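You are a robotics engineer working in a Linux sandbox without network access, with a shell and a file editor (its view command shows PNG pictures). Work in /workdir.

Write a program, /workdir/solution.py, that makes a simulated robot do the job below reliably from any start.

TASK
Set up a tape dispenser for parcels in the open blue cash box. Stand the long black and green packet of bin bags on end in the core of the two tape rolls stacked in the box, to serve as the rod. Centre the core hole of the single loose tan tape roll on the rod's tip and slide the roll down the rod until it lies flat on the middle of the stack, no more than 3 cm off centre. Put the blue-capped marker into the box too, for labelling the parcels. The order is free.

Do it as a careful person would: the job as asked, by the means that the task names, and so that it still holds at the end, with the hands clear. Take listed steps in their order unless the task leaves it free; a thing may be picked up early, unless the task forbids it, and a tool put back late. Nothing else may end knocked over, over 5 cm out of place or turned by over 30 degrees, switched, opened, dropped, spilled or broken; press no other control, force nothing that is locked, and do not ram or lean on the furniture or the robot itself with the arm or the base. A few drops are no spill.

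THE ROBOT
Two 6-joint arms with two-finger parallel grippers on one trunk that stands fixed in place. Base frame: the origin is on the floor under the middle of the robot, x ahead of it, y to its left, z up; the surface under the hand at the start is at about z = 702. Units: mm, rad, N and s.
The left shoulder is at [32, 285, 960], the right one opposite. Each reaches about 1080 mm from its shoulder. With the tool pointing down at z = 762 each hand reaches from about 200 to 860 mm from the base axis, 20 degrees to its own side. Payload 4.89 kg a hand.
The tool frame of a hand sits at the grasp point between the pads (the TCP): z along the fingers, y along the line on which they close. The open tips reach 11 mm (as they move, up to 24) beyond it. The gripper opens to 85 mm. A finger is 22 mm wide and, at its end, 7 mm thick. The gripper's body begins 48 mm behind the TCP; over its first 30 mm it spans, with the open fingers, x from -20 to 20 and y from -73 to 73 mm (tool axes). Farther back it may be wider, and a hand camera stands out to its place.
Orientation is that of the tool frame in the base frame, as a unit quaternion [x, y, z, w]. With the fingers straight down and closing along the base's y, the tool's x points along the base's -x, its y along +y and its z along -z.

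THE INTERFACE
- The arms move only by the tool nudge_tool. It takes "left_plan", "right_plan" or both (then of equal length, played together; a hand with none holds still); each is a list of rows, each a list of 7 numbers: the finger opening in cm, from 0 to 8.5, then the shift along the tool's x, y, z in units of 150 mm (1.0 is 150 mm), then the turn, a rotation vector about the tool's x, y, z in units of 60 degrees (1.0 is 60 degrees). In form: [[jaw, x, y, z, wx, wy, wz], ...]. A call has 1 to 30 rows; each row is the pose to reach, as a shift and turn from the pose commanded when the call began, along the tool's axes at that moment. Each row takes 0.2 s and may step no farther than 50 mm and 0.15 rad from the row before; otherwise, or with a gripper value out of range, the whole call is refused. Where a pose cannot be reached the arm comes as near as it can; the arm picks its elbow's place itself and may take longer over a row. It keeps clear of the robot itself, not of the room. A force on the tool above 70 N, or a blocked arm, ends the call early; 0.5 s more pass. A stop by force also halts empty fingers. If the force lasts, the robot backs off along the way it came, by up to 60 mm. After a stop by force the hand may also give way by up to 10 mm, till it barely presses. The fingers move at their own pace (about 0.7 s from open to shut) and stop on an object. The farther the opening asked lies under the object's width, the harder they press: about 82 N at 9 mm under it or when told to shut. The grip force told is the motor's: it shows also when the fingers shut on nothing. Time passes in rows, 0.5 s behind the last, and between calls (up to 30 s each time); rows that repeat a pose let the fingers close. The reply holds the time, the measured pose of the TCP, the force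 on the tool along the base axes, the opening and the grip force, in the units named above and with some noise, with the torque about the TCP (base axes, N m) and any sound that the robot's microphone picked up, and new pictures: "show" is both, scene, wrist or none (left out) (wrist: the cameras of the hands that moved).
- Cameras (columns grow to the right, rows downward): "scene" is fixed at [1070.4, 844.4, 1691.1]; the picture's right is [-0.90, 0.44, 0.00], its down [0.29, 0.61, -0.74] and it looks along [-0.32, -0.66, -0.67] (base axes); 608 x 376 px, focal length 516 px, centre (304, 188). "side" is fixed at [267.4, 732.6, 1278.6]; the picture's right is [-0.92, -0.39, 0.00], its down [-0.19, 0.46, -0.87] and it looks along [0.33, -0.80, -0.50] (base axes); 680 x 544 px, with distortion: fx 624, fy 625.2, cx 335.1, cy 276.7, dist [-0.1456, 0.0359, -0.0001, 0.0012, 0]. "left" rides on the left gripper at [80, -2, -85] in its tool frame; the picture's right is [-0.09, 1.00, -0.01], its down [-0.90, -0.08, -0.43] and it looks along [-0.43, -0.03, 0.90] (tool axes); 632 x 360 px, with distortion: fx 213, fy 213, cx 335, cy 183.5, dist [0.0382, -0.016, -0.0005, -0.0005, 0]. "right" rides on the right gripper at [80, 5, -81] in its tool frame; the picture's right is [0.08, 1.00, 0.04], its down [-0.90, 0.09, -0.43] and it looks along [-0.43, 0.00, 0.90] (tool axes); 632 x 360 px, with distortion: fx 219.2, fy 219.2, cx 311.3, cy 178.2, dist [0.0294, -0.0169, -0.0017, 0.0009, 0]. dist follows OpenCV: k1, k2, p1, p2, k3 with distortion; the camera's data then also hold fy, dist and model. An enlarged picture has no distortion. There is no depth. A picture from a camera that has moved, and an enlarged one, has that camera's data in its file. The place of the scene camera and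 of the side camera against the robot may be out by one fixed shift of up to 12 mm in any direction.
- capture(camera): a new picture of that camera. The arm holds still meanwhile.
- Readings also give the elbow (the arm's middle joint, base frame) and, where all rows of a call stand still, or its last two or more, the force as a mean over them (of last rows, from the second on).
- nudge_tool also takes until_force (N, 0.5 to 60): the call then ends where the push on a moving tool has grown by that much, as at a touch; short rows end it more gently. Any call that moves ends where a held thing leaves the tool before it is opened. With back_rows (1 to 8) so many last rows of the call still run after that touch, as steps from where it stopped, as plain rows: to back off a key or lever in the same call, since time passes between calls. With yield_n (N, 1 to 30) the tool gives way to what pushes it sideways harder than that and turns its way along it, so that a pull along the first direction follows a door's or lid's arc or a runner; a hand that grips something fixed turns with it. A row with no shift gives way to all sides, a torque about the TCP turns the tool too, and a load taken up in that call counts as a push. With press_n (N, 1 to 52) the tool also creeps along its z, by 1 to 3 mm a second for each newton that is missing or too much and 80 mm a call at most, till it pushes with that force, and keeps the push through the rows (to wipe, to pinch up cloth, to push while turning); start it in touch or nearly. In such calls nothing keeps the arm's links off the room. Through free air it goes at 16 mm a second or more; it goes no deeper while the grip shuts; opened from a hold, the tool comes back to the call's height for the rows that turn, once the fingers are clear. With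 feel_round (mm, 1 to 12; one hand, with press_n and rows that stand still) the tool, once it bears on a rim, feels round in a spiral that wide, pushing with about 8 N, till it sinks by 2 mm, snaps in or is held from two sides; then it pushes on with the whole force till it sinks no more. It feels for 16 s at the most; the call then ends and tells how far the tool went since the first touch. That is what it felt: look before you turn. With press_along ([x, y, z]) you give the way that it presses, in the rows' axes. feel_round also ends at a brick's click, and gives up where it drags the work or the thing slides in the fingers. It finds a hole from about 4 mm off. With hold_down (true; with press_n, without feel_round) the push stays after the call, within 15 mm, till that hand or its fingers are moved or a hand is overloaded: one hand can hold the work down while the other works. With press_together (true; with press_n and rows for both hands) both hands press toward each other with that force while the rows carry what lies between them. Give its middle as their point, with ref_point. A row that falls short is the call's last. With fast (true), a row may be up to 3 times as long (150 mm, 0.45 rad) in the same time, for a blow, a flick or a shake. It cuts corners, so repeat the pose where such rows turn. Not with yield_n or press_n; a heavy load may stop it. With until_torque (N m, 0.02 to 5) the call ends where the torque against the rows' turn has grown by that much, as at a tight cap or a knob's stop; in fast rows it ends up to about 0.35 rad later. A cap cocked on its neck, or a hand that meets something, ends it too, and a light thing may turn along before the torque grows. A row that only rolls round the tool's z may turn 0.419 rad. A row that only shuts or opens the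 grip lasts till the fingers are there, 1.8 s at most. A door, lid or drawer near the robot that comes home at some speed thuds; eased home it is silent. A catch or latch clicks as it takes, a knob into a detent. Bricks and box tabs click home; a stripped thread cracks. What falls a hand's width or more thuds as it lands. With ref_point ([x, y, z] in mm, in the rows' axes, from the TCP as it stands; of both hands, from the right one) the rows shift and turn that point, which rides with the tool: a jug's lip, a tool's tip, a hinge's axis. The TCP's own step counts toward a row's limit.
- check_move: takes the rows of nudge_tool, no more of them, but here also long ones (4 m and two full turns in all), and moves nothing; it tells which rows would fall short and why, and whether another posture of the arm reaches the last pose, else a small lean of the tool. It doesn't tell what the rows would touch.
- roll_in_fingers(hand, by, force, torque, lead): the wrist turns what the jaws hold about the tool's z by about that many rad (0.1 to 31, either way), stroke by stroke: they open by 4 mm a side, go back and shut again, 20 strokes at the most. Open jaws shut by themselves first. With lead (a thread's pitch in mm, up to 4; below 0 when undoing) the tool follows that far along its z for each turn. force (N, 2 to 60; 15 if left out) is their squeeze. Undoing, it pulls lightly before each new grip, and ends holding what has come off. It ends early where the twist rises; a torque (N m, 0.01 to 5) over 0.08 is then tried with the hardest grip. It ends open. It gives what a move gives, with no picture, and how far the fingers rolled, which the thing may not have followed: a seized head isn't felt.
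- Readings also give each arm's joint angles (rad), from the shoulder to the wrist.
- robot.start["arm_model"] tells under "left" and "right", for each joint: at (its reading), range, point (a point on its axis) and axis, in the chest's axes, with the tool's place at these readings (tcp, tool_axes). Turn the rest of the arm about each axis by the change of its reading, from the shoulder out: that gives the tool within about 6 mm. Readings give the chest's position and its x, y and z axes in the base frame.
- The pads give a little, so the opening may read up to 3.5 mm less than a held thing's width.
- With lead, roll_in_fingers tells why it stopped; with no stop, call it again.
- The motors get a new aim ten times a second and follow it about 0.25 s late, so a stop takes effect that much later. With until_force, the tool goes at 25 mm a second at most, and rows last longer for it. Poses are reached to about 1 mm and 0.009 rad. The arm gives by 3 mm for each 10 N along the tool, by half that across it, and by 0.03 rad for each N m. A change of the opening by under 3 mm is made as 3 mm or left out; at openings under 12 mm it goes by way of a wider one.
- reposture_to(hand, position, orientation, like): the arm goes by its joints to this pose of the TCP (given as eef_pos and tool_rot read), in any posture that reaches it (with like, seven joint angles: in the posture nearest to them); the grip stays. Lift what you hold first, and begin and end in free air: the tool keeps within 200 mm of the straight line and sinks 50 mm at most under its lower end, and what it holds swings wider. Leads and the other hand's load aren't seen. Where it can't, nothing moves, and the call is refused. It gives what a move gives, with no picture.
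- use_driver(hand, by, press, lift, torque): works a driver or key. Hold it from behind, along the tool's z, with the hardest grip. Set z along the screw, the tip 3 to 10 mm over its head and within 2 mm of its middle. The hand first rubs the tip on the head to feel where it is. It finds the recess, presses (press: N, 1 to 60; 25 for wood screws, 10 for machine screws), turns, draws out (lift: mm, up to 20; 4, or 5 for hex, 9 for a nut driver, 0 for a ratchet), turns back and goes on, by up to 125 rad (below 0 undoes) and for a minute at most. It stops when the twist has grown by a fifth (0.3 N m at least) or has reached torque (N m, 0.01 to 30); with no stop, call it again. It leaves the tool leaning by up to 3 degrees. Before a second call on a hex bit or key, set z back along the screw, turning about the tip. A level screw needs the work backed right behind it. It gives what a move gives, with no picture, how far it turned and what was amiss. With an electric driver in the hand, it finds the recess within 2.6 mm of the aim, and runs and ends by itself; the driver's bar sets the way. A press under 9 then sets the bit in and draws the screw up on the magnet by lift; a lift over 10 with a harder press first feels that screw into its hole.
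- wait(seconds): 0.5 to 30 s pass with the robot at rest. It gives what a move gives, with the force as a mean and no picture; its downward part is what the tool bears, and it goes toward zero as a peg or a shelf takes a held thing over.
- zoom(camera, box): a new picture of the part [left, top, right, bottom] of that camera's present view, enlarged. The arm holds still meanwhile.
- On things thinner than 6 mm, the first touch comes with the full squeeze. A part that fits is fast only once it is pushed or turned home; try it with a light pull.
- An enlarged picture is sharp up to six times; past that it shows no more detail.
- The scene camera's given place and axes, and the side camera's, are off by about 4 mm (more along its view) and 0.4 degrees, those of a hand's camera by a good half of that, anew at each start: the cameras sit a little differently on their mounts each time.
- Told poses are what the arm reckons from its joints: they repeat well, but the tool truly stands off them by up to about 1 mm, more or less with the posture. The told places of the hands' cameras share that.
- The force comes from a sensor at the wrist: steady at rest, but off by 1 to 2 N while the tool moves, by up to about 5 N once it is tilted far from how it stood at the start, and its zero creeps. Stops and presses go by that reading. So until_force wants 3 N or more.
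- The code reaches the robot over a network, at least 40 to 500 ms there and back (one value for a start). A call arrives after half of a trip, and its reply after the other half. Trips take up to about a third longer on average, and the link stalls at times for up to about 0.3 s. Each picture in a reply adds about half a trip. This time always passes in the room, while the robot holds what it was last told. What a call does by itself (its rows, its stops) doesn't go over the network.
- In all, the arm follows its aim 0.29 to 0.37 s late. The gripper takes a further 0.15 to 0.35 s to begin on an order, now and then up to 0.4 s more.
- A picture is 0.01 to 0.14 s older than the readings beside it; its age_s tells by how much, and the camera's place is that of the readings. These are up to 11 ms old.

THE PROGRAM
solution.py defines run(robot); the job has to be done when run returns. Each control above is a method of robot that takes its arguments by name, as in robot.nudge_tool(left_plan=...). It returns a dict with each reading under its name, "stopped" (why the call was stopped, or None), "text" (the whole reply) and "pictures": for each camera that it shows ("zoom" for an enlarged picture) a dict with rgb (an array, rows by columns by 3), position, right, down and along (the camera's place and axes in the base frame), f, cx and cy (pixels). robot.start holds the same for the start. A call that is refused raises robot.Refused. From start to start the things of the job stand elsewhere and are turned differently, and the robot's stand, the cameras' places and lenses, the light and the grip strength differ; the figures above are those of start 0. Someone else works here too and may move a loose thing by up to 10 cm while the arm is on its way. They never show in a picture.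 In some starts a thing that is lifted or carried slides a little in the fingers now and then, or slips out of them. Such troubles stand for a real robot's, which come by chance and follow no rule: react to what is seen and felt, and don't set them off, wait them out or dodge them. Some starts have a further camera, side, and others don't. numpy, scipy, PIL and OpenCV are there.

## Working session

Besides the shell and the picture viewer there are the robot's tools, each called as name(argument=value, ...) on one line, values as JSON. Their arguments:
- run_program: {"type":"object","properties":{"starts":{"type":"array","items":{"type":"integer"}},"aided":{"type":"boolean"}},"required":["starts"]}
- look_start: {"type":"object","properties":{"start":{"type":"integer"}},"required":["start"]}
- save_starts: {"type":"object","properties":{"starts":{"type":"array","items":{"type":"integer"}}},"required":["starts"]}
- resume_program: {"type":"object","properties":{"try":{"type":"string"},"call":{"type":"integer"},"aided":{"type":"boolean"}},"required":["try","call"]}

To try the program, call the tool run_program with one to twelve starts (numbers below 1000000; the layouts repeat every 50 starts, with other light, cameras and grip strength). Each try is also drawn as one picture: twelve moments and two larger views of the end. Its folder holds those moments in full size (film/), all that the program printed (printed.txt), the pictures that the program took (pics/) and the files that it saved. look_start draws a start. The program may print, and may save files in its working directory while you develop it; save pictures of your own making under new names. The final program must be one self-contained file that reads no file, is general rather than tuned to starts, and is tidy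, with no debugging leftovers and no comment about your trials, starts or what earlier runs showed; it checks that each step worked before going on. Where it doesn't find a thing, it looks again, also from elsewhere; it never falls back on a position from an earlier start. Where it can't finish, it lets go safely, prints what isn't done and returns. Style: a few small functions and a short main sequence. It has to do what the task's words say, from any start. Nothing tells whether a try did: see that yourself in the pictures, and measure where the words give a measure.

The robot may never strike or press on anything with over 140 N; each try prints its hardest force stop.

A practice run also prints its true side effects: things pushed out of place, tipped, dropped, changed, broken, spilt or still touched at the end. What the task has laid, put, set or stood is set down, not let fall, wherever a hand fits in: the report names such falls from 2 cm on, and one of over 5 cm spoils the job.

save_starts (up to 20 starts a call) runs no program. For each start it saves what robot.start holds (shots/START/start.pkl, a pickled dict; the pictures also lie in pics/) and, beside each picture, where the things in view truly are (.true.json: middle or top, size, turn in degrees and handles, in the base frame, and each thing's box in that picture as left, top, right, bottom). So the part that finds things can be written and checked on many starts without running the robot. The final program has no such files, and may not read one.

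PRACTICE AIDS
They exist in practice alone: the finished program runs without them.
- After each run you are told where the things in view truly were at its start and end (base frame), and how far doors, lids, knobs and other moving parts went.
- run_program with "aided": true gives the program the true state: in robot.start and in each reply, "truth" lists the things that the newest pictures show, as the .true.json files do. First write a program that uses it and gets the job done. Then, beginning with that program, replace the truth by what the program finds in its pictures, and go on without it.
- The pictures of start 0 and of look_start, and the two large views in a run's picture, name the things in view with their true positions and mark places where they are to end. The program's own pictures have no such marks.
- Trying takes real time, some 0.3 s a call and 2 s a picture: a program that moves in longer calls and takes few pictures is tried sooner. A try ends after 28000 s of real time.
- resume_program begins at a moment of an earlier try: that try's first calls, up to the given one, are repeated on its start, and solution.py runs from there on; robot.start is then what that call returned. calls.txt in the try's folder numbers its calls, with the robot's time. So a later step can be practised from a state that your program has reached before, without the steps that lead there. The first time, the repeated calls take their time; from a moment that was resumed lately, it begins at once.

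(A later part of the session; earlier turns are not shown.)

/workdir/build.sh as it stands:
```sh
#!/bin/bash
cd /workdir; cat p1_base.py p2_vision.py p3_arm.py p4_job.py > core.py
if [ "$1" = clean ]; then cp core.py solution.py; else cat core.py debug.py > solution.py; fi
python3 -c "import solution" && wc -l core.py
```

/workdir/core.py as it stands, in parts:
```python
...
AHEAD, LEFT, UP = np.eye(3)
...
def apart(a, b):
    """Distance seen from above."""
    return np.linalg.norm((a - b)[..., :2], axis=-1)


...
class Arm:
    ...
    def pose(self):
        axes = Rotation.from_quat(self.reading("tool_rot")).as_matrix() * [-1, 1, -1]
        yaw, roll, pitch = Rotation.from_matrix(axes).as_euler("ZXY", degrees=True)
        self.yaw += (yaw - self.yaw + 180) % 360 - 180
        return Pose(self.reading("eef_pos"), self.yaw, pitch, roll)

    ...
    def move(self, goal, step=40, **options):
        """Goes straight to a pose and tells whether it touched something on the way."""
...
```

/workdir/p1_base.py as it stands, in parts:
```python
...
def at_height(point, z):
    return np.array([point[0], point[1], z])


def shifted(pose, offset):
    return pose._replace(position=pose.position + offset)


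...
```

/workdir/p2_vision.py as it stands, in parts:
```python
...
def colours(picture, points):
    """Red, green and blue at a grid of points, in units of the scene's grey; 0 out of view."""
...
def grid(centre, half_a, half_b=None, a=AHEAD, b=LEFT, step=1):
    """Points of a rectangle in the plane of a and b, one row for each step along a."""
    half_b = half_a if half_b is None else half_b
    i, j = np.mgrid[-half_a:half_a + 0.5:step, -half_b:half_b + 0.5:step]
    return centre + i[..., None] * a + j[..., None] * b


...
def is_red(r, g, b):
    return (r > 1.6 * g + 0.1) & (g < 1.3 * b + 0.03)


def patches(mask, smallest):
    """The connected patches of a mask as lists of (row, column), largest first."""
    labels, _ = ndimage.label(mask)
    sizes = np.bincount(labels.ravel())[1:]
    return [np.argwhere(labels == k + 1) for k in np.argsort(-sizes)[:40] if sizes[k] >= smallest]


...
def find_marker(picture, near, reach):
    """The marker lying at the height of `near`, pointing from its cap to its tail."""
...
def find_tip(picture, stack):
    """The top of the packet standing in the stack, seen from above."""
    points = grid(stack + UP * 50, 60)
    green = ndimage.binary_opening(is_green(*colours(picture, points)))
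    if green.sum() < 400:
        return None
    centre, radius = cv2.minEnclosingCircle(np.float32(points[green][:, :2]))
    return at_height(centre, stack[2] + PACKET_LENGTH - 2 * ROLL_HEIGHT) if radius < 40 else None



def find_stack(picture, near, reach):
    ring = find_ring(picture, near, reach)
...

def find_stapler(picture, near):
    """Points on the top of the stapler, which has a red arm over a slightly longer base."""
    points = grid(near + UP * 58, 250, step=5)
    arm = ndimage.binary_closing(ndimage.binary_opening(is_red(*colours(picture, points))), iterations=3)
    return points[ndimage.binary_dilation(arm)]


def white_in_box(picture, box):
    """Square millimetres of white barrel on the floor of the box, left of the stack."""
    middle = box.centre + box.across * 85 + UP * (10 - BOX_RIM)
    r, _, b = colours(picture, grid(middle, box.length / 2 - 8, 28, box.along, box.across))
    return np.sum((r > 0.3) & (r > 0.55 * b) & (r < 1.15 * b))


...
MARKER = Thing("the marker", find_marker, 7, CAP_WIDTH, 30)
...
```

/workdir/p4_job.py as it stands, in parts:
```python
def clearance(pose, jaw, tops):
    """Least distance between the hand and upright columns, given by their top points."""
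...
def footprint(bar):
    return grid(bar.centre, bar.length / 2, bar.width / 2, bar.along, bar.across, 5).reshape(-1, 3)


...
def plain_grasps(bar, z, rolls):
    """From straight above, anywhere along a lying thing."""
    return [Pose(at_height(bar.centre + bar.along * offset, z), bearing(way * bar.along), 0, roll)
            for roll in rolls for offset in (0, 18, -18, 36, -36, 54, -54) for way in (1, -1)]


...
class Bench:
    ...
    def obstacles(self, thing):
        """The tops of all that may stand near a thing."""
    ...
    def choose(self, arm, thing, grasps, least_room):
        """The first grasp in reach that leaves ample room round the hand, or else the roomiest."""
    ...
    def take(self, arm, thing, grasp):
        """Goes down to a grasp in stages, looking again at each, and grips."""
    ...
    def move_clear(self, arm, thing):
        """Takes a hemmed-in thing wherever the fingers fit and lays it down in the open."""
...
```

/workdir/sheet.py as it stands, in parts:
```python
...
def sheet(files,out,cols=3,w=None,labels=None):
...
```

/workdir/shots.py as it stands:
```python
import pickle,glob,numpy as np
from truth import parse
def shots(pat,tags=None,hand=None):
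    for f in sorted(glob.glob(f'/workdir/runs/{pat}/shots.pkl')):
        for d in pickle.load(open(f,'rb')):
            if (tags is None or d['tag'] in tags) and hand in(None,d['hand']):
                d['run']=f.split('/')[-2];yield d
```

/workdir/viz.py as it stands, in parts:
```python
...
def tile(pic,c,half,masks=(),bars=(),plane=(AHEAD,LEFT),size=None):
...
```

```bash
cd /workdir && cat p3_arm.py p4_job.py
```

```text
# ---------------------------------------------------------------- moving

class Arm:
    """One hand, steered by poses in the base frame."""

    def __init__(self, robot, name):
        self.robot, self.name, self.state = robot, name, robot.start
        self.side = 1 if name == "left" else -1
        self.jaw, self.yaw = 85, 0
        self.held_width = 0
        self.trail = []         # the poses passed with the held thing; empty for an empty hand

    def reading(self, key):
        return np.array(self.state[f"{self.name}_{key}"])

    def pose(self):
        axes = Rotation.from_quat(self.reading("tool_rot")).as_matrix() * [-1, 1, -1]
        yaw, roll, pitch = Rotation.from_matrix(axes).as_euler("ZXY", degrees=True)
        self.yaw += (yaw - self.yaw + 180) % 360 - 180
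        return Pose(self.reading("eef_pos"), self.yaw, pitch, roll)

    def look(self):
        return self.robot.capture(camera=self.name)["pictures"][self.name]

    def rows(self, goal, step, turn_step=7):
        """A straight way to the goal that starts and ends softly."""
        now = self.pose()
        back = tool_axes(*now[1:]).T
        shift, turn = back @ (goal.position - now.position), np.subtract(goal[1:], now[1:])
        steps = max(np.linalg.norm(shift) / step, np.linalg.norm(turn) / turn_step)
        rows = []
        for part in np.sin(np.linspace(0, np.pi / 2, int(1.6 * steps) + 2)[1:]) ** 2:
            turned = Rotation.from_matrix(back @ tool_axes(*(now[1:] + part * turn)))
            rows.append([self.jaw / 10, *part * shift / 150, *turned.as_rotvec(degrees=True) / 60])
        return rows

    def reaches(self, goal):
        reply = self.robot.check_move(**{f"{self.name}_plan": self.rows(goal, 100, 30)})
        return "every row is in reach" in reply["text"]

    def play(self, rows, **options):
        """Runs some rows and tells whether a touch that was asked for ended them."""
        self.state = self.robot.nudge_tool(**{f"{self.name}_plan": rows}, **options)
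        stopped = self.state["stopped"] or ""
        if self.trail:
            self.trail.append(self.pose())
            if "left the tool" in stopped or self.reading("opening") < self.held_width - 4:
                self.trail = []
                raise Setback("the load slipped out of the fingers")
        if stopped and "as much as was asked" not in stopped:
            raise Setback(stopped)
        return bool(stopped)

    def move(self, goal, step=40, **options):
        """Goes straight to a pose and tells whether it touched something on the way."""
        for _ in range(0, len(self.rows(goal, step)), 30):
            if self.play(self.rows(goal, step)[:30], **options):
                return True
        if np.linalg.norm(self.pose().position - goal.position) > 12:
            raise Setback("the hand fell short")
        return False

    def rise(self, z):
        """Goes straight up to a height, or as far as the arm reaches."""
        missing = z - self.pose().position[2]
        if missing > 5:
            self.play(self.rows(shifted(self.pose(), UP * missing), 30))

    def creep(self, goal):
        """Goes slowly through a tight place, where nothing should be touched."""
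        if self.move(goal, step=15, until_force=6):
            raise Setback("something is in the way")

    def touch_down(self, goal):
        """Sinks till the hand or its load meets the ground, which is about at the goal."""
        self.creep(shifted(goal, UP * 22))
        if not self.move(shifted(goal, UP * -18), step=2.2, until_force=4):
            raise Setback("there is no ground where it should be")

    def set_jaw(self, opening):
        self.jaw, self.trail = opening, []
        self.play([[opening / 10, 0, 0, 0, 0, 0, 0]] * 2)

    def grip(self, width):
        before = self.jaw
        self.set_jaw(width - 9)
        self.held_width = self.reading("opening")
        if abs(self.held_width - width) > 6:
            self.set_jaw(before)
            raise Setback("the fingers missed")
        self.trail = [self.pose()]

    def put_back(self):
        """Takes the held thing back the way it came and sets it down."""
        origin, *way = self.trail
        for pose in reversed(way):
            self.move(pose)
        self.move(shifted(origin, UP * -5), step=5, until_force=4)
        self.set_jaw(self.held_width + 15)


def clearance(pose, jaw, tops):
    """Least distance between the hand and upright columns, given by their top points."""
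    levels = [(11, jaw / 2 + 8, 22), (11, jaw / 2 + 14, 12), (11, jaw / 2 + 14, -10),
              (13, jaw / 2 + 32, -22), (14, 70, -70), (38, 38, -100), (45, 45, -170), (55, 55, -240)]
    outline = [(i * x, j * y, z) for x, y, z in levels for i in (-1, 1) for j in (-1, 0, 1)]
    outline += [(x, y, -85) for x in (-55, 63, 97) for y in (-20, 20)]
    hand = pose.position + outline @ tool_axes(*pose[1:]).T
    return np.maximum(cdist(hand[:, :2], tops[:, :2]) - 3, hand[:, 2:] - tops[:, 2]).min()


def footprint(bar):
    return grid(bar.centre, bar.length / 2, bar.width / 2, bar.along, bar.across, 5).reshape(-1, 3)


def marker_grasp(centre, along):
    """The fingertips take the marker near its rear end, with the hand leaning back."""
    angles = bearing(along), -15
    return Pose(centre - along * 39 - tool_axes(*angles)[:, 2] * 20, *angles)


def packet_grasps(packet):
    """Near one end, so that the other can go down to the floor of the box."""
    yaws = sorted(bearing(packet.along) + np.arange(-360, 361, 180), key=abs)[:3]
    return [Pose(packet.centre + heading(yaw) * (143 - packet.length / 2) + UP * 6, yaw, 28, roll)
            for roll in (0, 15, -15) for yaw in yaws]


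def plain_grasps(bar, z, rolls):
    """From straight above, anywhere along a lying thing."""
    return [Pose(at_height(bar.centre + bar.along * offset, z), bearing(way * bar.along), 0, roll)
            for roll in rolls for offset in (0, 18, -18, 36, -36, 54, -54) for way in (1, -1)]


def roll_grasp(top, pitch, yaw=-90):
    """One finger in the core and one outside pinch the wall."""
    return Pose(top - heading(yaw + 90) * WALL_RADIUS - UP * 2, yaw, pitch)


# ---------------------------------------------------------------- finding and picking up

class Bench:
    """Both hands, and what they have seen of the table."""

    def __init__(self, robot):
        self.left, self.right = Arm(robot, "left"), Arm(robot, "right")
        self.table = TABLE_GUESS
        self.stack = self.box = self.tip = None
        self.seen = {}          # where each thing was seen last
        self.clutter = np.empty((0, 3))
        self.failed = []        # grasps that have not worked

    def look_down(self, arm, spot):
        """A picture from as nearly straight above a spot as the empty hand reaches."""
        arm.rise(self.table + CRUISE)
        arm.jaw = 85
        for back, *angles in (0, 0, 20), (0, 0, 10), (0, 90 * arm.side, 20), (80, 0, 0), (280, 0, -20):
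            camera = at_height(spot, self.table + 405) - AHEAD * back
            pose = Pose(camera - tool_axes(*angles) @ HAND_CAMERA, *angles)
            if arm.reaches(pose):
                break
        arm.move(pose)
        return arm.look()

    def search(self, arm, thing):
        """Looks where the thing was last, then over the table, till it is seen from right above."""
        spots = [np.array([x, arm.side * y, 0]) for x in (660, 500, 820) for y in (280, 520, 40)]
        for spot in ([self.seen[thing].centre] if thing in self.seen else []) + spots:
            for _ in range(3):
                picture = self.look_down(arm, spot)
                found = thing.find(picture, at_height(spot, self.table + thing.level), 300)
                if not found:
                    break
                if apart(found.centre, spot) < 30:
                    self.seen[thing] = found
                    return found, picture
                spot = found.centre
        raise Missing(f"{thing.name} is nowhere to be seen")

    def survey_box(self):
        ring, picture = self.search(self.left, STACK)
        self.stack, self.box = ring.centre, find_box(picture, ring.centre)
        self.tip = find_tip(picture, self.stack)

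    def watch(self):
        """The left hand stands aside, with its camera on the stack."""
        self.left.move(Pose(self.stack + [0, 235, 215], -90, -40))

    def stand_by(self, yaw=0, pitch=0, height=CRUISE):
        """The right hand stands beside the box, with room to turn."""
        self.right.rise(self.table + height)
        self.right.move(Pose(at_height(self.stack - [40, 320, 0], self.table + height), yaw, pitch))

    def obstacles(self, thing):
        """The tops of all that may stand near a thing."""
        box = self.box
        bars = [box, Bar(box.centre + box.along * 115 + UP * 175, box.along, 65, box.width),
                Bar(box.centre - box.along * 95, box.along, 40, 30)]    # with its lid and its key
        if PACKET in self.seen and thing is not PACKET:
            packet = self.seen[PACKET]
            bars.append(packet._replace(centre=packet.centre + UP * PACKET.level, width=PACKET_WIDTH))
        rims = [[self.seen[other].centre + heading(yaw) * 48 for yaw in range(0, 360, 6)]
                for other in (STACK, ROLL) if other in self.seen and other is not thing]
        return np.vstack([self.clutter, *map(footprint, bars), *rims])

    def choose(self, arm, thing, grasps, least_room):
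        """The first grasp in reach that leaves ample room round the hand, or else the roomiest."""
        tops = self.obstacles(thing)
        rooms = [min(clearance(grasp, thing.jaw, tops), 10) for grasp in grasps]
        for room, grasp in sorted(zip(rooms, grasps), key=lambda pair: -pair[0]):
            failed = any(apart(grasp.position, old.position) < 6 and np.allclose(grasp[1:], old[1:], atol=8)
                         for old in self.failed)
            if room >= least_room and not failed and arm.reaches(shifted(grasp, UP * 150)):
                return grasp
        return None

    def check_place(self, arm, thing):
        """Raises if the thing is seen to have moved, and tells whether it is seen at all."""
        before = self.seen[thing]
        found = thing.find(arm.look(), before.centre, 110)
        if found and apart(found.centre, before.centre) > 20:
            self.seen[thing] = found
            raise Setback(f"{thing.name} has been moved")
        return bool(found)

    def take(self, arm, thing, grasp):
        """Goes down to a grasp in stages, looking again at each, and grips."""
        if not grasp:
            raise Missing(f"{thing.name} lies where the hand cannot take it")
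        self.failed.append(grasp)
        arm.move(shifted(grasp, UP * 150))
        if not self.check_place(arm, thing):
            raise Setback(f"{thing.name} is out of sight")
        arm.move(shifted(grasp, UP * 75))
        self.check_place(arm, thing)
        arm.set_jaw(thing.jaw)
        if thing is MARKER:
            arm.touch_down(grasp)
            arm.move(shifted(arm.pose(), UP * 1.5))
        else:
            arm.creep(grasp)
        self.check_place(arm, thing)
        arm.grip(thing.width)
        self.failed.pop()

    def move_clear(self, arm, thing):
        """Takes a hemmed-in thing wherever the fingers fit and lays it down in the open."""
        bar, tops = self.seen[thing], self.obstacles(thing)
        z, rolls = (self.table + 24, [0]) if thing is MARKER else (self.table + 36, [0, 15, -15])
        shifts = [at_height(self.stack + self.box.along * x + self.box.across * arm.side * y - bar.centre, 0)
                  for y in range(220, 480, 25) for x in (-20, -60, 20)]

        def room(shift):
            return min(25, *(clearance(shifted(g, shift), thing.jaw, tops) for g in plain_grasps(bar, z, [0])))

        shift = max(shifts, key=room)
        self.take(arm, thing, self.choose(arm, thing, plain_grasps(bar, z, rolls), -np.inf))
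        grasp = arm.pose()
        arm.move(shifted(grasp, UP * 85))
        arm.move(shifted(grasp, UP * 85 + shift))
        arm.touch_down(shifted(grasp, shift))
        arm.set_jaw(thing.jaw)
        self.seen[thing] = bar._replace(centre=bar.centre + shift)

    def pick(self, arm, thing, grasps):
        """Grips a thing by one of the grasps and tells by which."""
        grasp = self.choose(arm, thing, grasps, -np.inf if thing is ROLL else 2)
        if not grasp and thing is not ROLL:
            self.move_clear(arm, thing)
            raise Setback(f"{thing.name} had to be laid in the open first")
        self.take(arm, thing, grasp)
        return grasp

    def free_hands(self):
        """Puts back what is still in a hand and lifts both hands clear."""
        for arm in self.left, self.right:
            if arm.trail:
                arm.put_back()
            arm.rise(self.table + CRUISE)


# ---------------------------------------------------------------- the job

def marker_is_in(bench):
    bench.survey_box()
    picture = bench.look_down(bench.left, bench.stack + bench.box.across * 90)
    return white_in_box(picture, bench.box) > 150


def stow_marker(bench):
    """Lays the marker on the floor of the box, left of the stack."""
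    arm, box = bench.left, bench.box
    marker, picture = bench.search(arm, MARKER)
    bench.clutter = find_stapler(picture, marker.centre)
    bench.pick(arm, MARKER, [marker_grasp(marker.centre, way * marker.along) for way in (1, -1)])
    bench.table = arm.pose().position[2] - 26     # the fingertips are just over the table
    spot = box.centre + box.across * (65 + (bench.stack - box.centre) @ box.across)
    goal = marker_grasp(at_height(spot, bench.table + BOX_FLOOR + MARKER.level), box.along)
    arm.rise(bench.table + 115)
    arm.move(shifted(goal, UP * 90 + box.across * 170))
    arm.move(shifted(goal, UP * 80 + box.across * 10))
    arm.creep(shifted(goal, UP * 50))
    arm.touch_down(goal)
    arm.set_jaw(20)
    arm.move(shifted(goal, UP * 60), step=20)
    arm.move(shifted(goal, UP * 170 + box.across * 20))


def rod_stands(bench):
    if bench.stack is not None:
        bench.stand_by()
    bench.survey_box()
    bench.watch()
    return bench.tip is not None


def fetch_packet(bench):
    """Takes the packet and brings it upright over the stack."""
    arm = bench.right
    if ROLL not in bench.seen:
        bench.search(arm, ROLL)
    packet, _ = bench.search(arm, PACKET)
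    grasp = bench.pick(arm, PACKET, packet_grasps(packet))
    bench.stand_by(grasp.yaw, grasp.pitch, 120)
    bench.stand_by(0, grasp.pitch, 120)
    arm.move(Pose(bench.stack + [-10, -230, 140], 0, -35))
    arm.move(Pose(bench.stack + [-6, 0, 180], 0, grasp.pitch - 90))


def gauge_packet(bench):
    """The held packet's foot in the tool's frame, the pitch that sets it upright, and the
    side to which it tips over its end seam."""
    hand, picture = bench.right.pose(), bench.left.look()
    ring = find_ring(picture, bench.stack, 25)
    held = find_packet(picture, hand.position - UP * 55, 40, (AHEAD, UP))
    if not ring or not held or apart(ring.centre, bench.stack) > 18:
        raise Setback("the packet is not to be seen over the stack")
    down = held.along * -np.sign(held.along[2])
    foot = held.centre + down * (held.length / 2 + 6) + AHEAD * (bench.stack - ring.centre) - hand.position
    if not 128 < np.linalg.norm(foot) < 180 or down[2] > -0.9:
        raise Setback("the packet sits badly in the fingers")
    seams_show = held.length > 176
    upright = hand.pitch + np.degrees(np.arcsin(down[0]))
    return foot @ tool_axes(*hand[1:]), upright, -LEFT if seams_show else AHEAD


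def stand_rod(bench):
    """The packet stands on a thin seam, so it is leant on the core before it is let go."""
    arm = bench.right
    fetch_packet(bench)
    foot, upright, side = gauge_packet(bench)

    def foot_at(depth, aside=0, lean=0):
        angles = 0, upright + lean * side[0], -lean * side[1]
        return Pose(bench.stack - UP * depth + side * aside - tool_axes(*angles) @ foot, *angles)

    arm.move(foot_at(-15))
    arm.creep(foot_at(94))
    arm.touch_down(foot_at(2 * ROLL_HEIGHT, aside=4.5, lean=3.8))
    for extra in 3.5, 8, 24:
        arm.set_jaw(arm.held_width + extra)
    arm.move(shifted(arm.pose(), tool_axes(0, upright)[:, 2] * -70), step=20)
    del bench.seen[PACKET]


def roll_is_on(bench):
    bench.stand_by()
    top = find_ring(bench.look_down(bench.left, bench.stack), bench.stack + UP * ROLL_HEIGHT, 40)
    return bool(top) and apart(top.centre, bench.stack) < 25


def thread_roll(bench):
    """Centres the roll on the rod's tip and slides it down onto the stack."""
    arm = bench.right
    if not rod_stands(bench):
        raise Missing("the rod no longer stands in the stack")
    over = bench.tip + UP * (ROLL_HEIGHT + 25)
    pitch = next((p for p in (0, 10) if arm.reaches(roll_grasp(over, p))), 20)
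    roll, _ = bench.search(arm, ROLL)
    yaws = sorted(range(-150, 180, 30), key=lambda yaw: abs(yaw + 89))
    pitch = bench.pick(arm, ROLL, [roll_grasp(roll.centre, p, yaw) for p in (pitch, 25) for yaw in yaws]).pitch
    beside = bench.stack - [10, 225, 0]
    if roll.centre[1] < beside[1]:
        arm.rise(beside[2])
        arm.move(roll_grasp(beside, pitch))
    arm.rise(over[2])
    arm.move(roll_grasp(over, pitch))
    lean = at_height(bench.tip - bench.stack, 0)
    arm.creep(roll_grasp(bench.stack + 0.8 * lean + UP * (ROLL_HEIGHT + 35), pitch))
    arm.touch_down(roll_grasp(bench.stack + 0.5 * lean + UP * ROLL_HEIGHT, pitch))
    arm.set_jaw(21)
    arm.move(shifted(arm.pose(), UP * 80), step=20)


def carry_out(bench, is_done, step, tries=20):
    """Repeats a step till its result is seen, and tells whether it is."""
    for tries_left in range(tries, -1, -1):
        try:
            bench.free_hands()
            if is_done(bench):
                return True
            if tries_left:
                step(bench)
        except (Setback, bench.left.robot.Refused) as trouble:
            print("Setback:", trouble)
        except Missing as trouble:
            print("Giving up:", trouble)
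            break
    return False


def run(robot):
    bench = Bench(robot)
    if not carry_out(bench, marker_is_in, stow_marker):
        print("Not done: the marker is not in the box.")
    if not carry_out(bench, rod_stands, stand_rod):
        print("Not done: the packet does not stand in the stack, and the roll is not on it.")
    elif not carry_out(bench, roll_is_on, thread_roll):
        print("Not done: the roll does not lie on the stack.")
```

```bash
cd /workdir && cat debug.py lg.sh show.py viz.py; ls; ls runs | tail -30
```

```text
# ---- practice only
import pickle as _pk, sys as _sys, traceback as _tb
_run = run
_LOG = []; _SHOTS = []
def _where():
    f = _sys._getframe(2); n = []
    while f:
        if f.f_code.co_name not in ('play', 'move', 'run', 'carry_out', 'look', '<genexpr>') and 'solution' in f.f_code.co_filename: n.append(f.f_code.co_name)
        f = f.f_back
    return '/'.join(n[::-1])
class _Proxy:
    def __init__(s, r): s.r = r; s.start = r.start; s.Refused = r.Refused; s.last = r.start
    def nudge_tool(s, **k):
        o = s.last = s.r.nudge_tool(**k); n = 'left' if 'left_plan' in k else 'right'
        a = Rotation.from_matrix(Rotation.from_quat(o[n + '_tool_rot']).as_matrix() * [-1, 1, -1]).as_euler("ZXY", degrees=True)
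        st = o['stopped'] or ''
        st = 'TOUCH' if 'as much as' in st else st[:90]
        _LOG.append(f"{o['clock']} {n[0]} {_where()} {[round(v) for v in o[n+'_eef_pos']]} y{a[0]:.0f} p{a[2]:.0f} r{a[1]:.0f} o{o[n+'_opening']} g{o[n+'_grasp_force']:.0f} F{[round(v) for v in o[n+'_contact_force']]} {st}")
        return o
    def check_move(s, **k):
        o = s.r.check_move(**k)
        if 'every row' not in o['text']: _LOG.append('  check ' + _where() + ' ' + o['text'][:160].replace('\n', ' '))
        return o
    def capture(s, camera):
        o = s.r.capture(camera=camera)
        _SHOTS.append(dict(tag=_where(), hand=camera, truth=o.get('truth'), pic=o['pictures'][camera], p=np.array(s.last.get(camera + '_eef_pos', [0, 0, 0])), clock=s.last['clock']))
        t = [(x['name'][:9], [round(v) for v in x['centre']], round(x.get('yaw', 0)), x.get('tilt')) for x in o.get('truth') or [] if x['name'][:6] in ('roll o', 'spare ', 'marker') and x['name'] != "marker's cap"]
        new = [x for x in t if x not in _Proxy.known]; _Proxy.known += new
        _LOG.append(f"  shot {len(_SHOTS)-1} {new or ''}")
        return o
    known = []
    def __getattr__(s, n): return getattr(s.r, n)
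def _fmt(v):
    if isinstance(v, Bar): return f"{np.round(v.centre,1).tolist()} a{bearing(v.along):.0f} z{v.along[2]:.2f} l{v.length:.0f} w{v.width:.1f}"
    return str(np.round(v, 1).tolist()) if isinstance(v, (np.ndarray, np.number, float)) else str(v)
def _spy(f):
    def g(*a, **k):
        v = f(*a, **k); _LOG[-1] += f" | {f.__name__} {_fmt(v)}"
        if _SHOTS: _SHOTS[-1].setdefault('calls', []).append((f.__name__, [tuple(x) if isinstance(x, Bar) else x for x in a[1:]]))
        return v
    return g
for _n in ('find_ring', 'find_box', 'find_packet', 'find_marker', 'find_tip', 'white_in_box'):
    if _n in globals(): globals()[_n] = _spy(globals()[_n])
MARKER = MARKER._replace(find=find_marker); PACKET = PACKET._replace(find=find_packet); ROLL = ROLL._replace(find=find_ring)
_print = print
def print(*a): _print(*a); _LOG.append('>> ' + ' '.join(map(str, a)))
def run(robot):
    try: _run(_Proxy(robot))
    except Exception: _LOG.append(_tb.format_exc()); raise
    finally: open('log.txt', 'w').write('\n'.join(_LOG) + '\n'); _pk.dump(_SHOTS, open('shots.pkl', 'wb'))
#!/bin/bash
# lg.sh run from to : log between two clock times
awk -v a=${2:-0} -v b=${3:-9999} '/^[0-9]/{t=$1} t>=a&&t<=b' /workdir/runs/$1/log.txt | sed 's/marker_is_in\///;s/stow_marker\///;s/stand_rod\///;s/thread_roll\///;s/survey_box\///;s/ z-\?0.00//g;s/ a0 l0//g;s/find_//g;s/ r-\?0 / /;s/, /,/g' | grep -v -e 'rise' -e '  check' | cut -c1-${W:-200}
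# show.py run:clock ... -> my/show.png tiles of the finder's plane view
from viz import *
from shots import shots
import sys,core
ims=[];lab=[]
for arg in sys.argv[1:]:
    r,c=arg.split(':')
    for d in shots(r):
        if abs(d['clock']-float(c))<0.05:
            name,a=d['calls'][0];b=getattr(core,name)(d['pic'],*a)
            m={'find_packet':is_green,'find_marker':is_blue,'find_ring':is_tan}[name]
            ims.append(tile(d['pic'],a[0],150,[m],[b],a[2] if len(a)>2 else (AHEAD,LEFT),300));lab.append(arg)
sheet(ims,'my/show.png',min(len(ims),4),labels=lab)
from core import *
from sheet import sheet
def tile(pic,c,half,masks=(),bars=(),plane=(AHEAD,LEFT),size=None):
    pts=grid(np.array(c,float),half,None,*plane);rgb=colours(pic,pts)
    im=np.uint8(np.clip(np.dstack(rgb[::-1])*0.55,0,1)**0.8*255).copy()
    k=(size or im.shape[0])/im.shape[0]
    im=cv2.resize(im,None,fx=k,fy=k)
    for m in masks:
        cs,_=cv2.findContours(cv2.resize(np.uint8(m(*rgb)),im.shape[:2],interpolation=cv2.INTER_NEAREST),cv2.RETR_LIST,cv2.CHAIN_APPROX_NONE);cv2.drawContours(im,cs,-1,(255,0,255),1)
    for b in bars:
        if b is None:continue
        f=lambda P:np.int32(np.stack([(P-pts[0,0])@plane[1],(P-pts[0,0])@plane[0]],-1)*k+k/2)
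        if b.length==0: cv2.circle(im,tuple(f(b.centre).tolist()),int(b.width/2*k),(0,0,255),1);continue
        ac=np.cross(np.cross(*plane),b.along);w=50 if b.length!=MARKER_LENGTH else 14
        cv2.polylines(im,[f(np.array([b.centre+i*b.along*b.length/2+j*ac*w/2 for i,j in[(1,1),(1,-1),(-1,-1),(-1,1)]]))],True,(0,0,255),1)
    return im
build.sh
cam.py
core.py
debug.py
ev0.py
ev1.py
ev2.py
ev3.py
exp1.py
head.py
job1.py
job2.py
lg.sh
mk1.sh
mkopt.py
mkopt2.py
my
p1_base.py
p2_vision.py
p3_arm.py
p4_job.py
pics
runs
sheet.py
shots
shots.py
show.py
solution.py
start0
summ.py
truth.py
viz.py
007_start1
007_start4
008_start0
008_start1
008_start3
008_start6
008_start7
008_start8
009_start3
010_start3
011_start3
012_start3
013_start10
013_start11
013_start12
013_start13
013_start14
013_start3
013_start4
013_start9
014_start10
014_start12
014_start13
014_start15
014_start16
014_start17
014_start18
014_start19
014_start20
014_start9
```

View /workdir/start0/pics/000_scene.png

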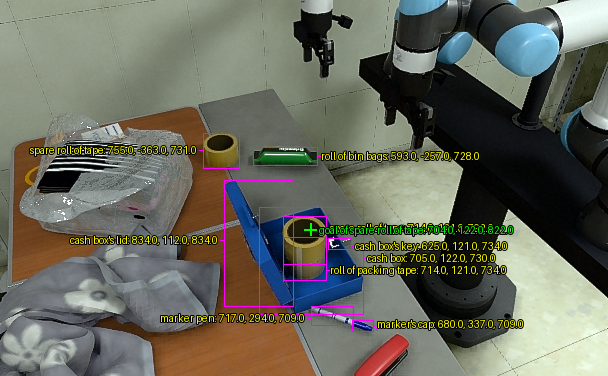

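```bash
cd /workdir && cat shots.py sheet.py truth.py summ.py; ls shots | head -60 | tr '\n' ' '; ls shots/0 pics | head -20; ls my
```

```text
import pickle,glob,numpy as np
from truth import parse
def shots(pat,tags=None,hand=None):
    for f in sorted(glob.glob(f'/workdir/runs/{pat}/shots.pkl')):
        for d in pickle.load(open(f,'rb')):
            if (tags is None or d['tag'] in tags) and hand in(None,d['hand']):
                d['run']=f.split('/')[-2];yield d
import sys,cv2,numpy as np
def sheet(files,out,cols=3,w=None,labels=None):
    ims=[cv2.imread(f) if isinstance(f,str) else f for f in files]
    w=w or ims[0].shape[1]
    ims=[cv2.resize(i,(w,int(i.shape[0]*w/i.shape[1])),interpolation=cv2.INTER_AREA if w<i.shape[1] else cv2.INTER_CUBIC) for i in ims]
    h=max(i.shape[0] for i in ims)
    rows=(len(ims)+cols-1)//cols
    S=np.zeros((rows*h,cols*w,3),np.uint8)
    for k,i in enumerate(ims):
        i=i.copy()
        lab=labels[k] if labels else (files[k][-34:] if isinstance(files[k],str) else str(k))
        cv2.putText(i,lab,(3,12),0,0.4,(0,255,255),1)
        S[k//cols*h:k//cols*h+i.shape[0],k%cols*w:k%cols*w+w]=i
    cv2.imwrite(out,S)
if __name__=='__main__':
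    sheet(sys.argv[4:],sys.argv[1],int(sys.argv[2]),int(sys.argv[3]))
import json,pickle,glob,os,numpy as np
def parse(things):
    T={}
    for t in things:
        n=t['name']
        if n=='spare roll of tape':
            n='top' if t['centre'][2]>765 and t['centre'][2]<815 else 'loose'
        T[n]=t
    return T
def load(s):
    d=pickle.load(open(f'/workdir/shots/{s}/start.pkl','rb'))
    th=[]
    for f in glob.glob(f'/workdir/shots/{s}/pics/*.true.json'): th+=json.load(open(f))['things']
    return d,parse(th)
if __name__=='__main__':
  for s in sorted(map(int,os.listdir('shots'))):
    d,T=load(s)
    b=T['cash box'];p=T['roll of bin bags'];m=T['marker pen'];c=T["marker's cap"]
    v=np.subtract(c['centre'],m['centre'])
    print(s,'box',b['centre'][:2],b['size'][0],b['yaw'],b['foot_top_z'][0],'pk',p['centre'][:2],p['yaw'],p['size'][0],p['tilt'],'roll',T['loose']['centre'][:2],T['loose']['size'][0],'mk',np.subtract(m['centre'],b['centre'])[:2],round(np.degrees(np.arctan2(v[1],v[0]))),'f',[round(d['pictures'][k]['f']) for k in('left','right')],len(d['pictures']))
import json,pickle,glob,os,sys
for s in sorted(map(int,os.listdir('shots'))):
    d=pickle.load(open(f'shots/{s}/start.pkl','rb'))
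    T={}
    for f in glob.glob(f'shots/{s}/pics/*.true.json'):
        for t in json.load(open(f))['things']:
            T[(t['name'],tuple(t['centre']))]=t
    print('==',s,list(d['pictures']),d['left_eef_pos'],d['right_eef_pos'],d['left_tool_rot'], 'scene',d['pictures']['scene']['position'])
    for k in sorted(T):
        t=T[k]
        print('   ',t['name'],t['centre'],t.get('size'),t.get('yaw'),t.get('tilt'),t.get('foot_top_z'),t.get('now',''))
0 1 10 11 12 13 14 15 16 17 18 19 2 20 21 22 23 24 25 26 27 28 29 3 30 31 32 33 34 35 36 37 38 39 4 5 6 7 8 9 pics:

shots/0:
pics
start.pkl
a.png
b.png
c.png
held.png
show.png
```

```bash
cd /workdir && cat > ev4.py <<'EOF'
from viz import *
from shots import shots
import core,sys
ims=[];lab=[];seen=set()
for d in shots(sys.argv[1]):
    if 'calls' not in d or d['calls'][0][0]!='find_marker' or 'search' not in d['tag']: continue
    name,a=d['calls'][0];b=find_marker(d['pic'],*a)
    s=d['run'].split('start')[1]
    if not b or apart(b.centre,a[0])>30 or s in seen: continue
    seen.add(s)
    c=b.centre+UP*58+LEFT*70
    im=tile(d['pic'],c,170,[],[],size=240)
    P=find_stapler(d['pic'],b.centre)
    for p in P:
        q=(p-c)[:2]+170
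        cv2.circle(im,(int(q[1]*240/341),int(q[0]*240/341)),0,(0,255,255),-1)
    ims.append(im);lab.append(s)
sheet(ims,'my/a.png',6,labels=lab)
EOF
python3 - <<'EOF'
import re
p='/workdir/p2_vision.py';s=open(p).read()
old=s[s.index('def find_stapler'):s.index('def white_in_box')]
new='''def find_stapler(picture, near):
    """Points on the top of the stapler, which has a glossy red arm over a slightly longer base."""
    points = grid(near + UP * 58, 250, step=5)
    red = ndimage.binary_opening(is_red(*colours(picture, points)))
    top = np.zeros(red.shape, np.uint8)
    for cells in patches(ndimage.binary_closing(red, iterations=5), 30):
        cv2.fillConvexPoly(top, cv2.convexHull(np.int32(cells[:, ::-1])), 1)
    return points[ndimage.binary_dilation(top)]


'''
s=s.replace(old,new)
s=s.replace("return (r > 1.6 * g + 0.1) & (g < 1.3 * b + 0.03)","return (r > 1.25 * g + 0.12) & (g < 1.2 * b + 0.03)")
s=s.replace("if radius < 40 else None\n\n\n\n","if radius < 40 else None\n\n\n")
open(p,'w').write(s)
EOF
./build.sh && python3 ev4.py '0[01][348]*'
```

```text
693 core.py
```

View /workdir/my/a.png

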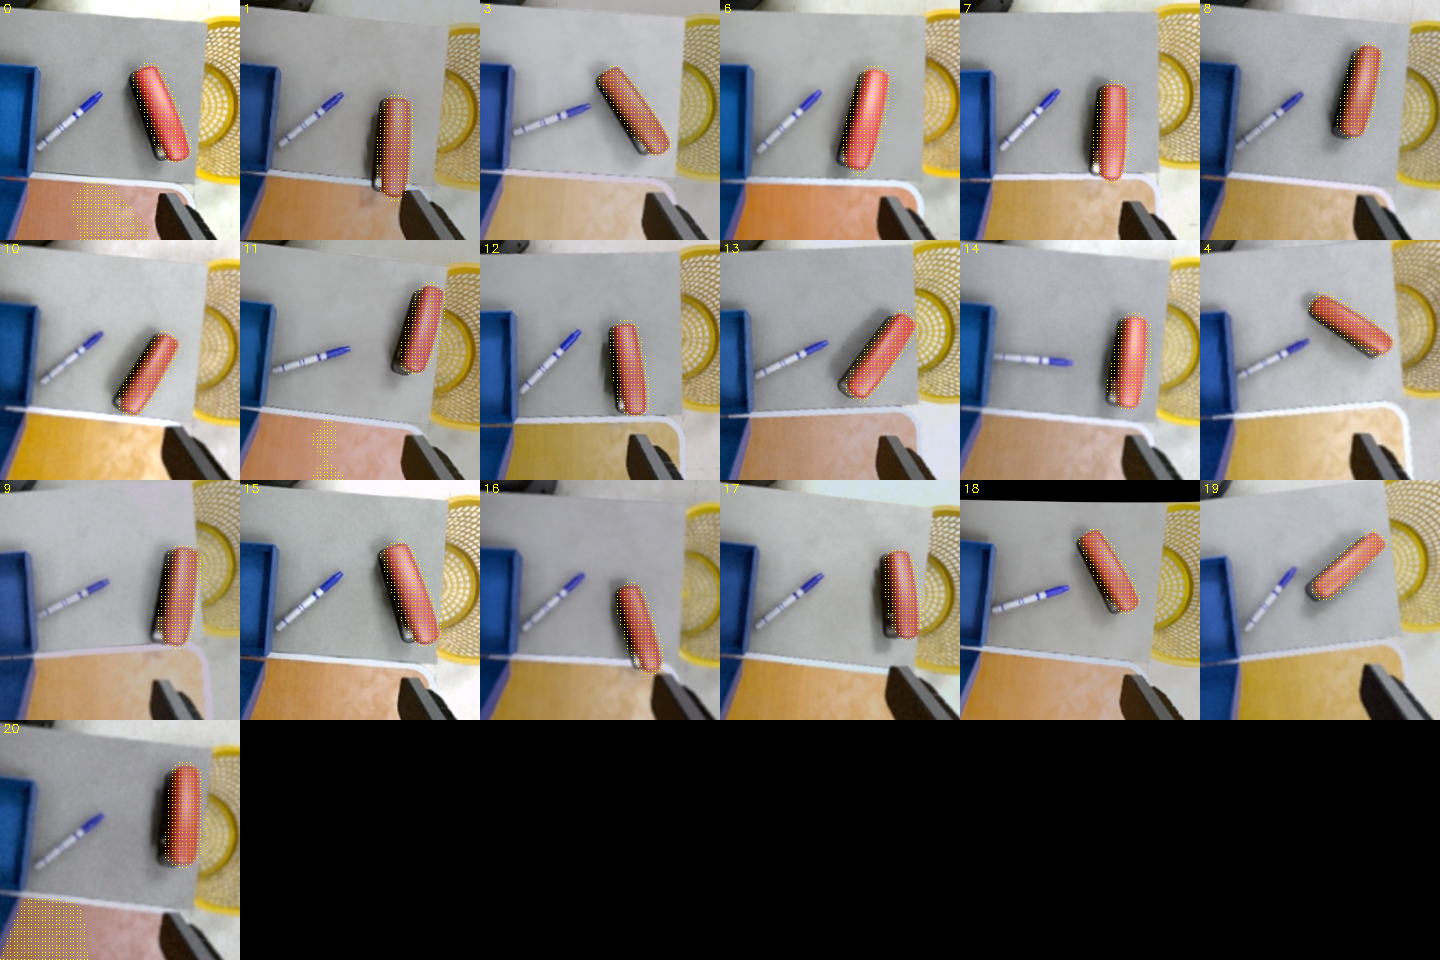

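```bash
cd /workdir && sed -i 's/return (r > 1.25 \* g + 0.12) & (g < 1.2 \* b + 0.03)/return (r > 1.5 * g + 0.1) \& (g < 1.2 * b + 0.03)/' p2_vision.py && ./build.sh && python3 ev4.py '0[01][348]*' && python3 -c "
import cv2;i=cv2.imread('/workdir/my/a.png');cv2.imwrite('/workdir/my/a.png',cv2.resize(i,None,fx=.75,fy=.75,interpolation=cv2.INTER_AREA))"
```

```text
693 core.py
```

View /workdir/my/a.png

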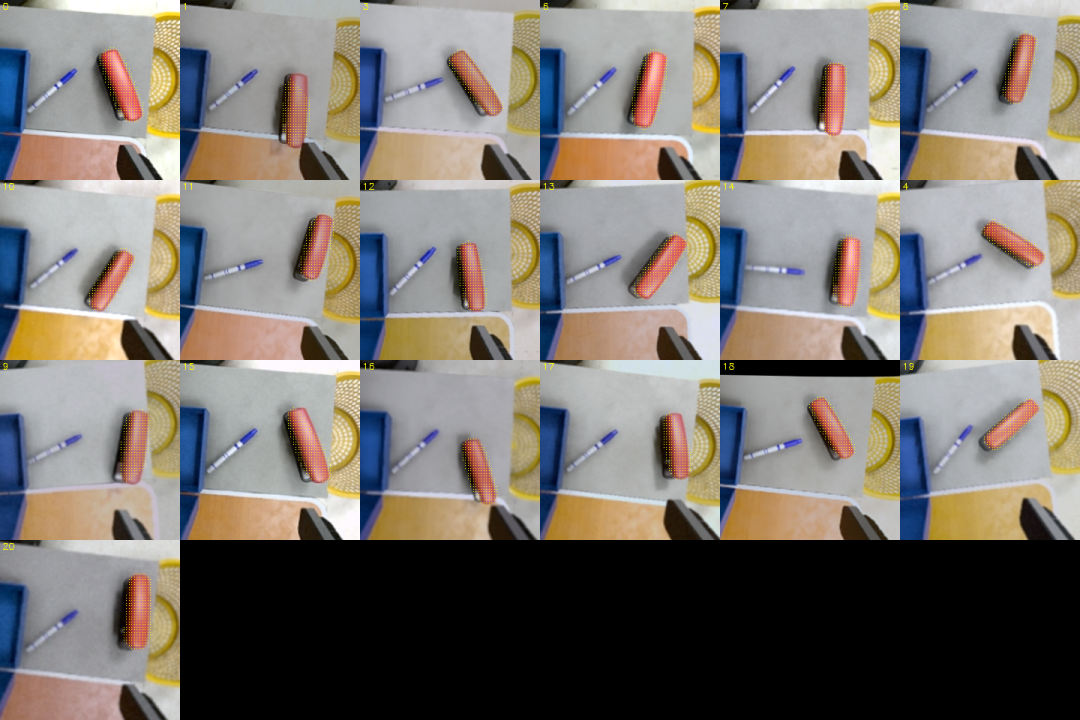

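```bash
cd /workdir && python3 - <<'EOF'
p='/workdir/p4_job.py';s=open(p).read()
old=s[s.index('    def move_clear'):s.index('        grasp = arm.pose()\n        arm.move(shifted(grasp, UP * 85))')]
new='''    def move_clear(self, arm, thing, wanted):
        """Takes a hemmed-in thing wherever the fingers fit and lays it where a wanted grasp has room."""
        bar, tops = self.seen[thing], self.obstacles(thing)
        z, rolls, farthest = (24, [0], 260) if thing is MARKER else (36, [0, 15, -15], 400)
        self.take(arm, thing, self.choose(arm, thing, plain_grasps(bar, self.table + z, rolls), -np.inf))
        grasp, body = arm.pose(), footprint(bar._replace(width=thing.width))

        def room(shift):
            now, *later = (clearance(shifted(pose, shift), thing.jaw, tops) for pose in [grasp, *wanted])
            return min(25, now, max(later), cdist((body + shift)[:, :2], tops[:, :2]).min())

        shift = max((at_height(self.stack + self.box.along * x + self.box.across * arm.side * y - bar.centre, 0)
                     for y in range(170, farthest, 15) for x in (-20, 0, -40, 20, -60, 40)), key=room)
'''
s=s.replace(old+'        grasp = arm.pose()\n',new)
s=s.replace("self.move_clear(arm, thing)","self.move_clear(arm, thing, grasps)")
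open(p,'w').write(s)
EOF
./build.sh; sed -n '/def move_clear/,/def free_hands/p' p4_job.py
```

```text
693 core.py
    def move_clear(self, arm, thing, wanted):
        """Takes a hemmed-in thing wherever the fingers fit and lays it where a wanted grasp has room."""
        bar, tops = self.seen[thing], self.obstacles(thing)
        z, rolls, farthest = (24, [0], 260) if thing is MARKER else (36, [0, 15, -15], 400)
        self.take(arm, thing, self.choose(arm, thing, plain_grasps(bar, self.table + z, rolls), -np.inf))
        grasp, body = arm.pose(), footprint(bar._replace(width=thing.width))

        def room(shift):
            now, *later = (clearance(shifted(pose, shift), thing.jaw, tops) for pose in [grasp, *wanted])
            return min(25, now, max(later), cdist((body + shift)[:, :2], tops[:, :2]).min())

        shift = max((at_height(self.stack + self.box.along * x + self.box.across * arm.side * y - bar.centre, 0)
                     for y in range(170, farthest, 15) for x in (-20, 0, -40, 20, -60, 40)), key=room)
        arm.move(shifted(grasp, UP * 85))
        arm.move(shifted(grasp, UP * 85 + shift))
        arm.touch_down(shifted(grasp, shift))
        arm.set_jaw(thing.jaw)
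        self.seen[thing] = bar._replace(centre=bar.centre + shift)

    def pick(self, arm, thing, grasps):
        """Grips a thing by one of the grasps and tells by which."""
        grasp = self.choose(arm, thing, grasps, -np.inf if thing is ROLL else 2)
        if not grasp and thing is not ROLL:
            self.move_clear(arm, thing, grasps)
            raise Setback(f"{thing.name} had to be laid in the open first")
        self.take(arm, thing, grasp)
        return grasp

    def free_hands(self):
```

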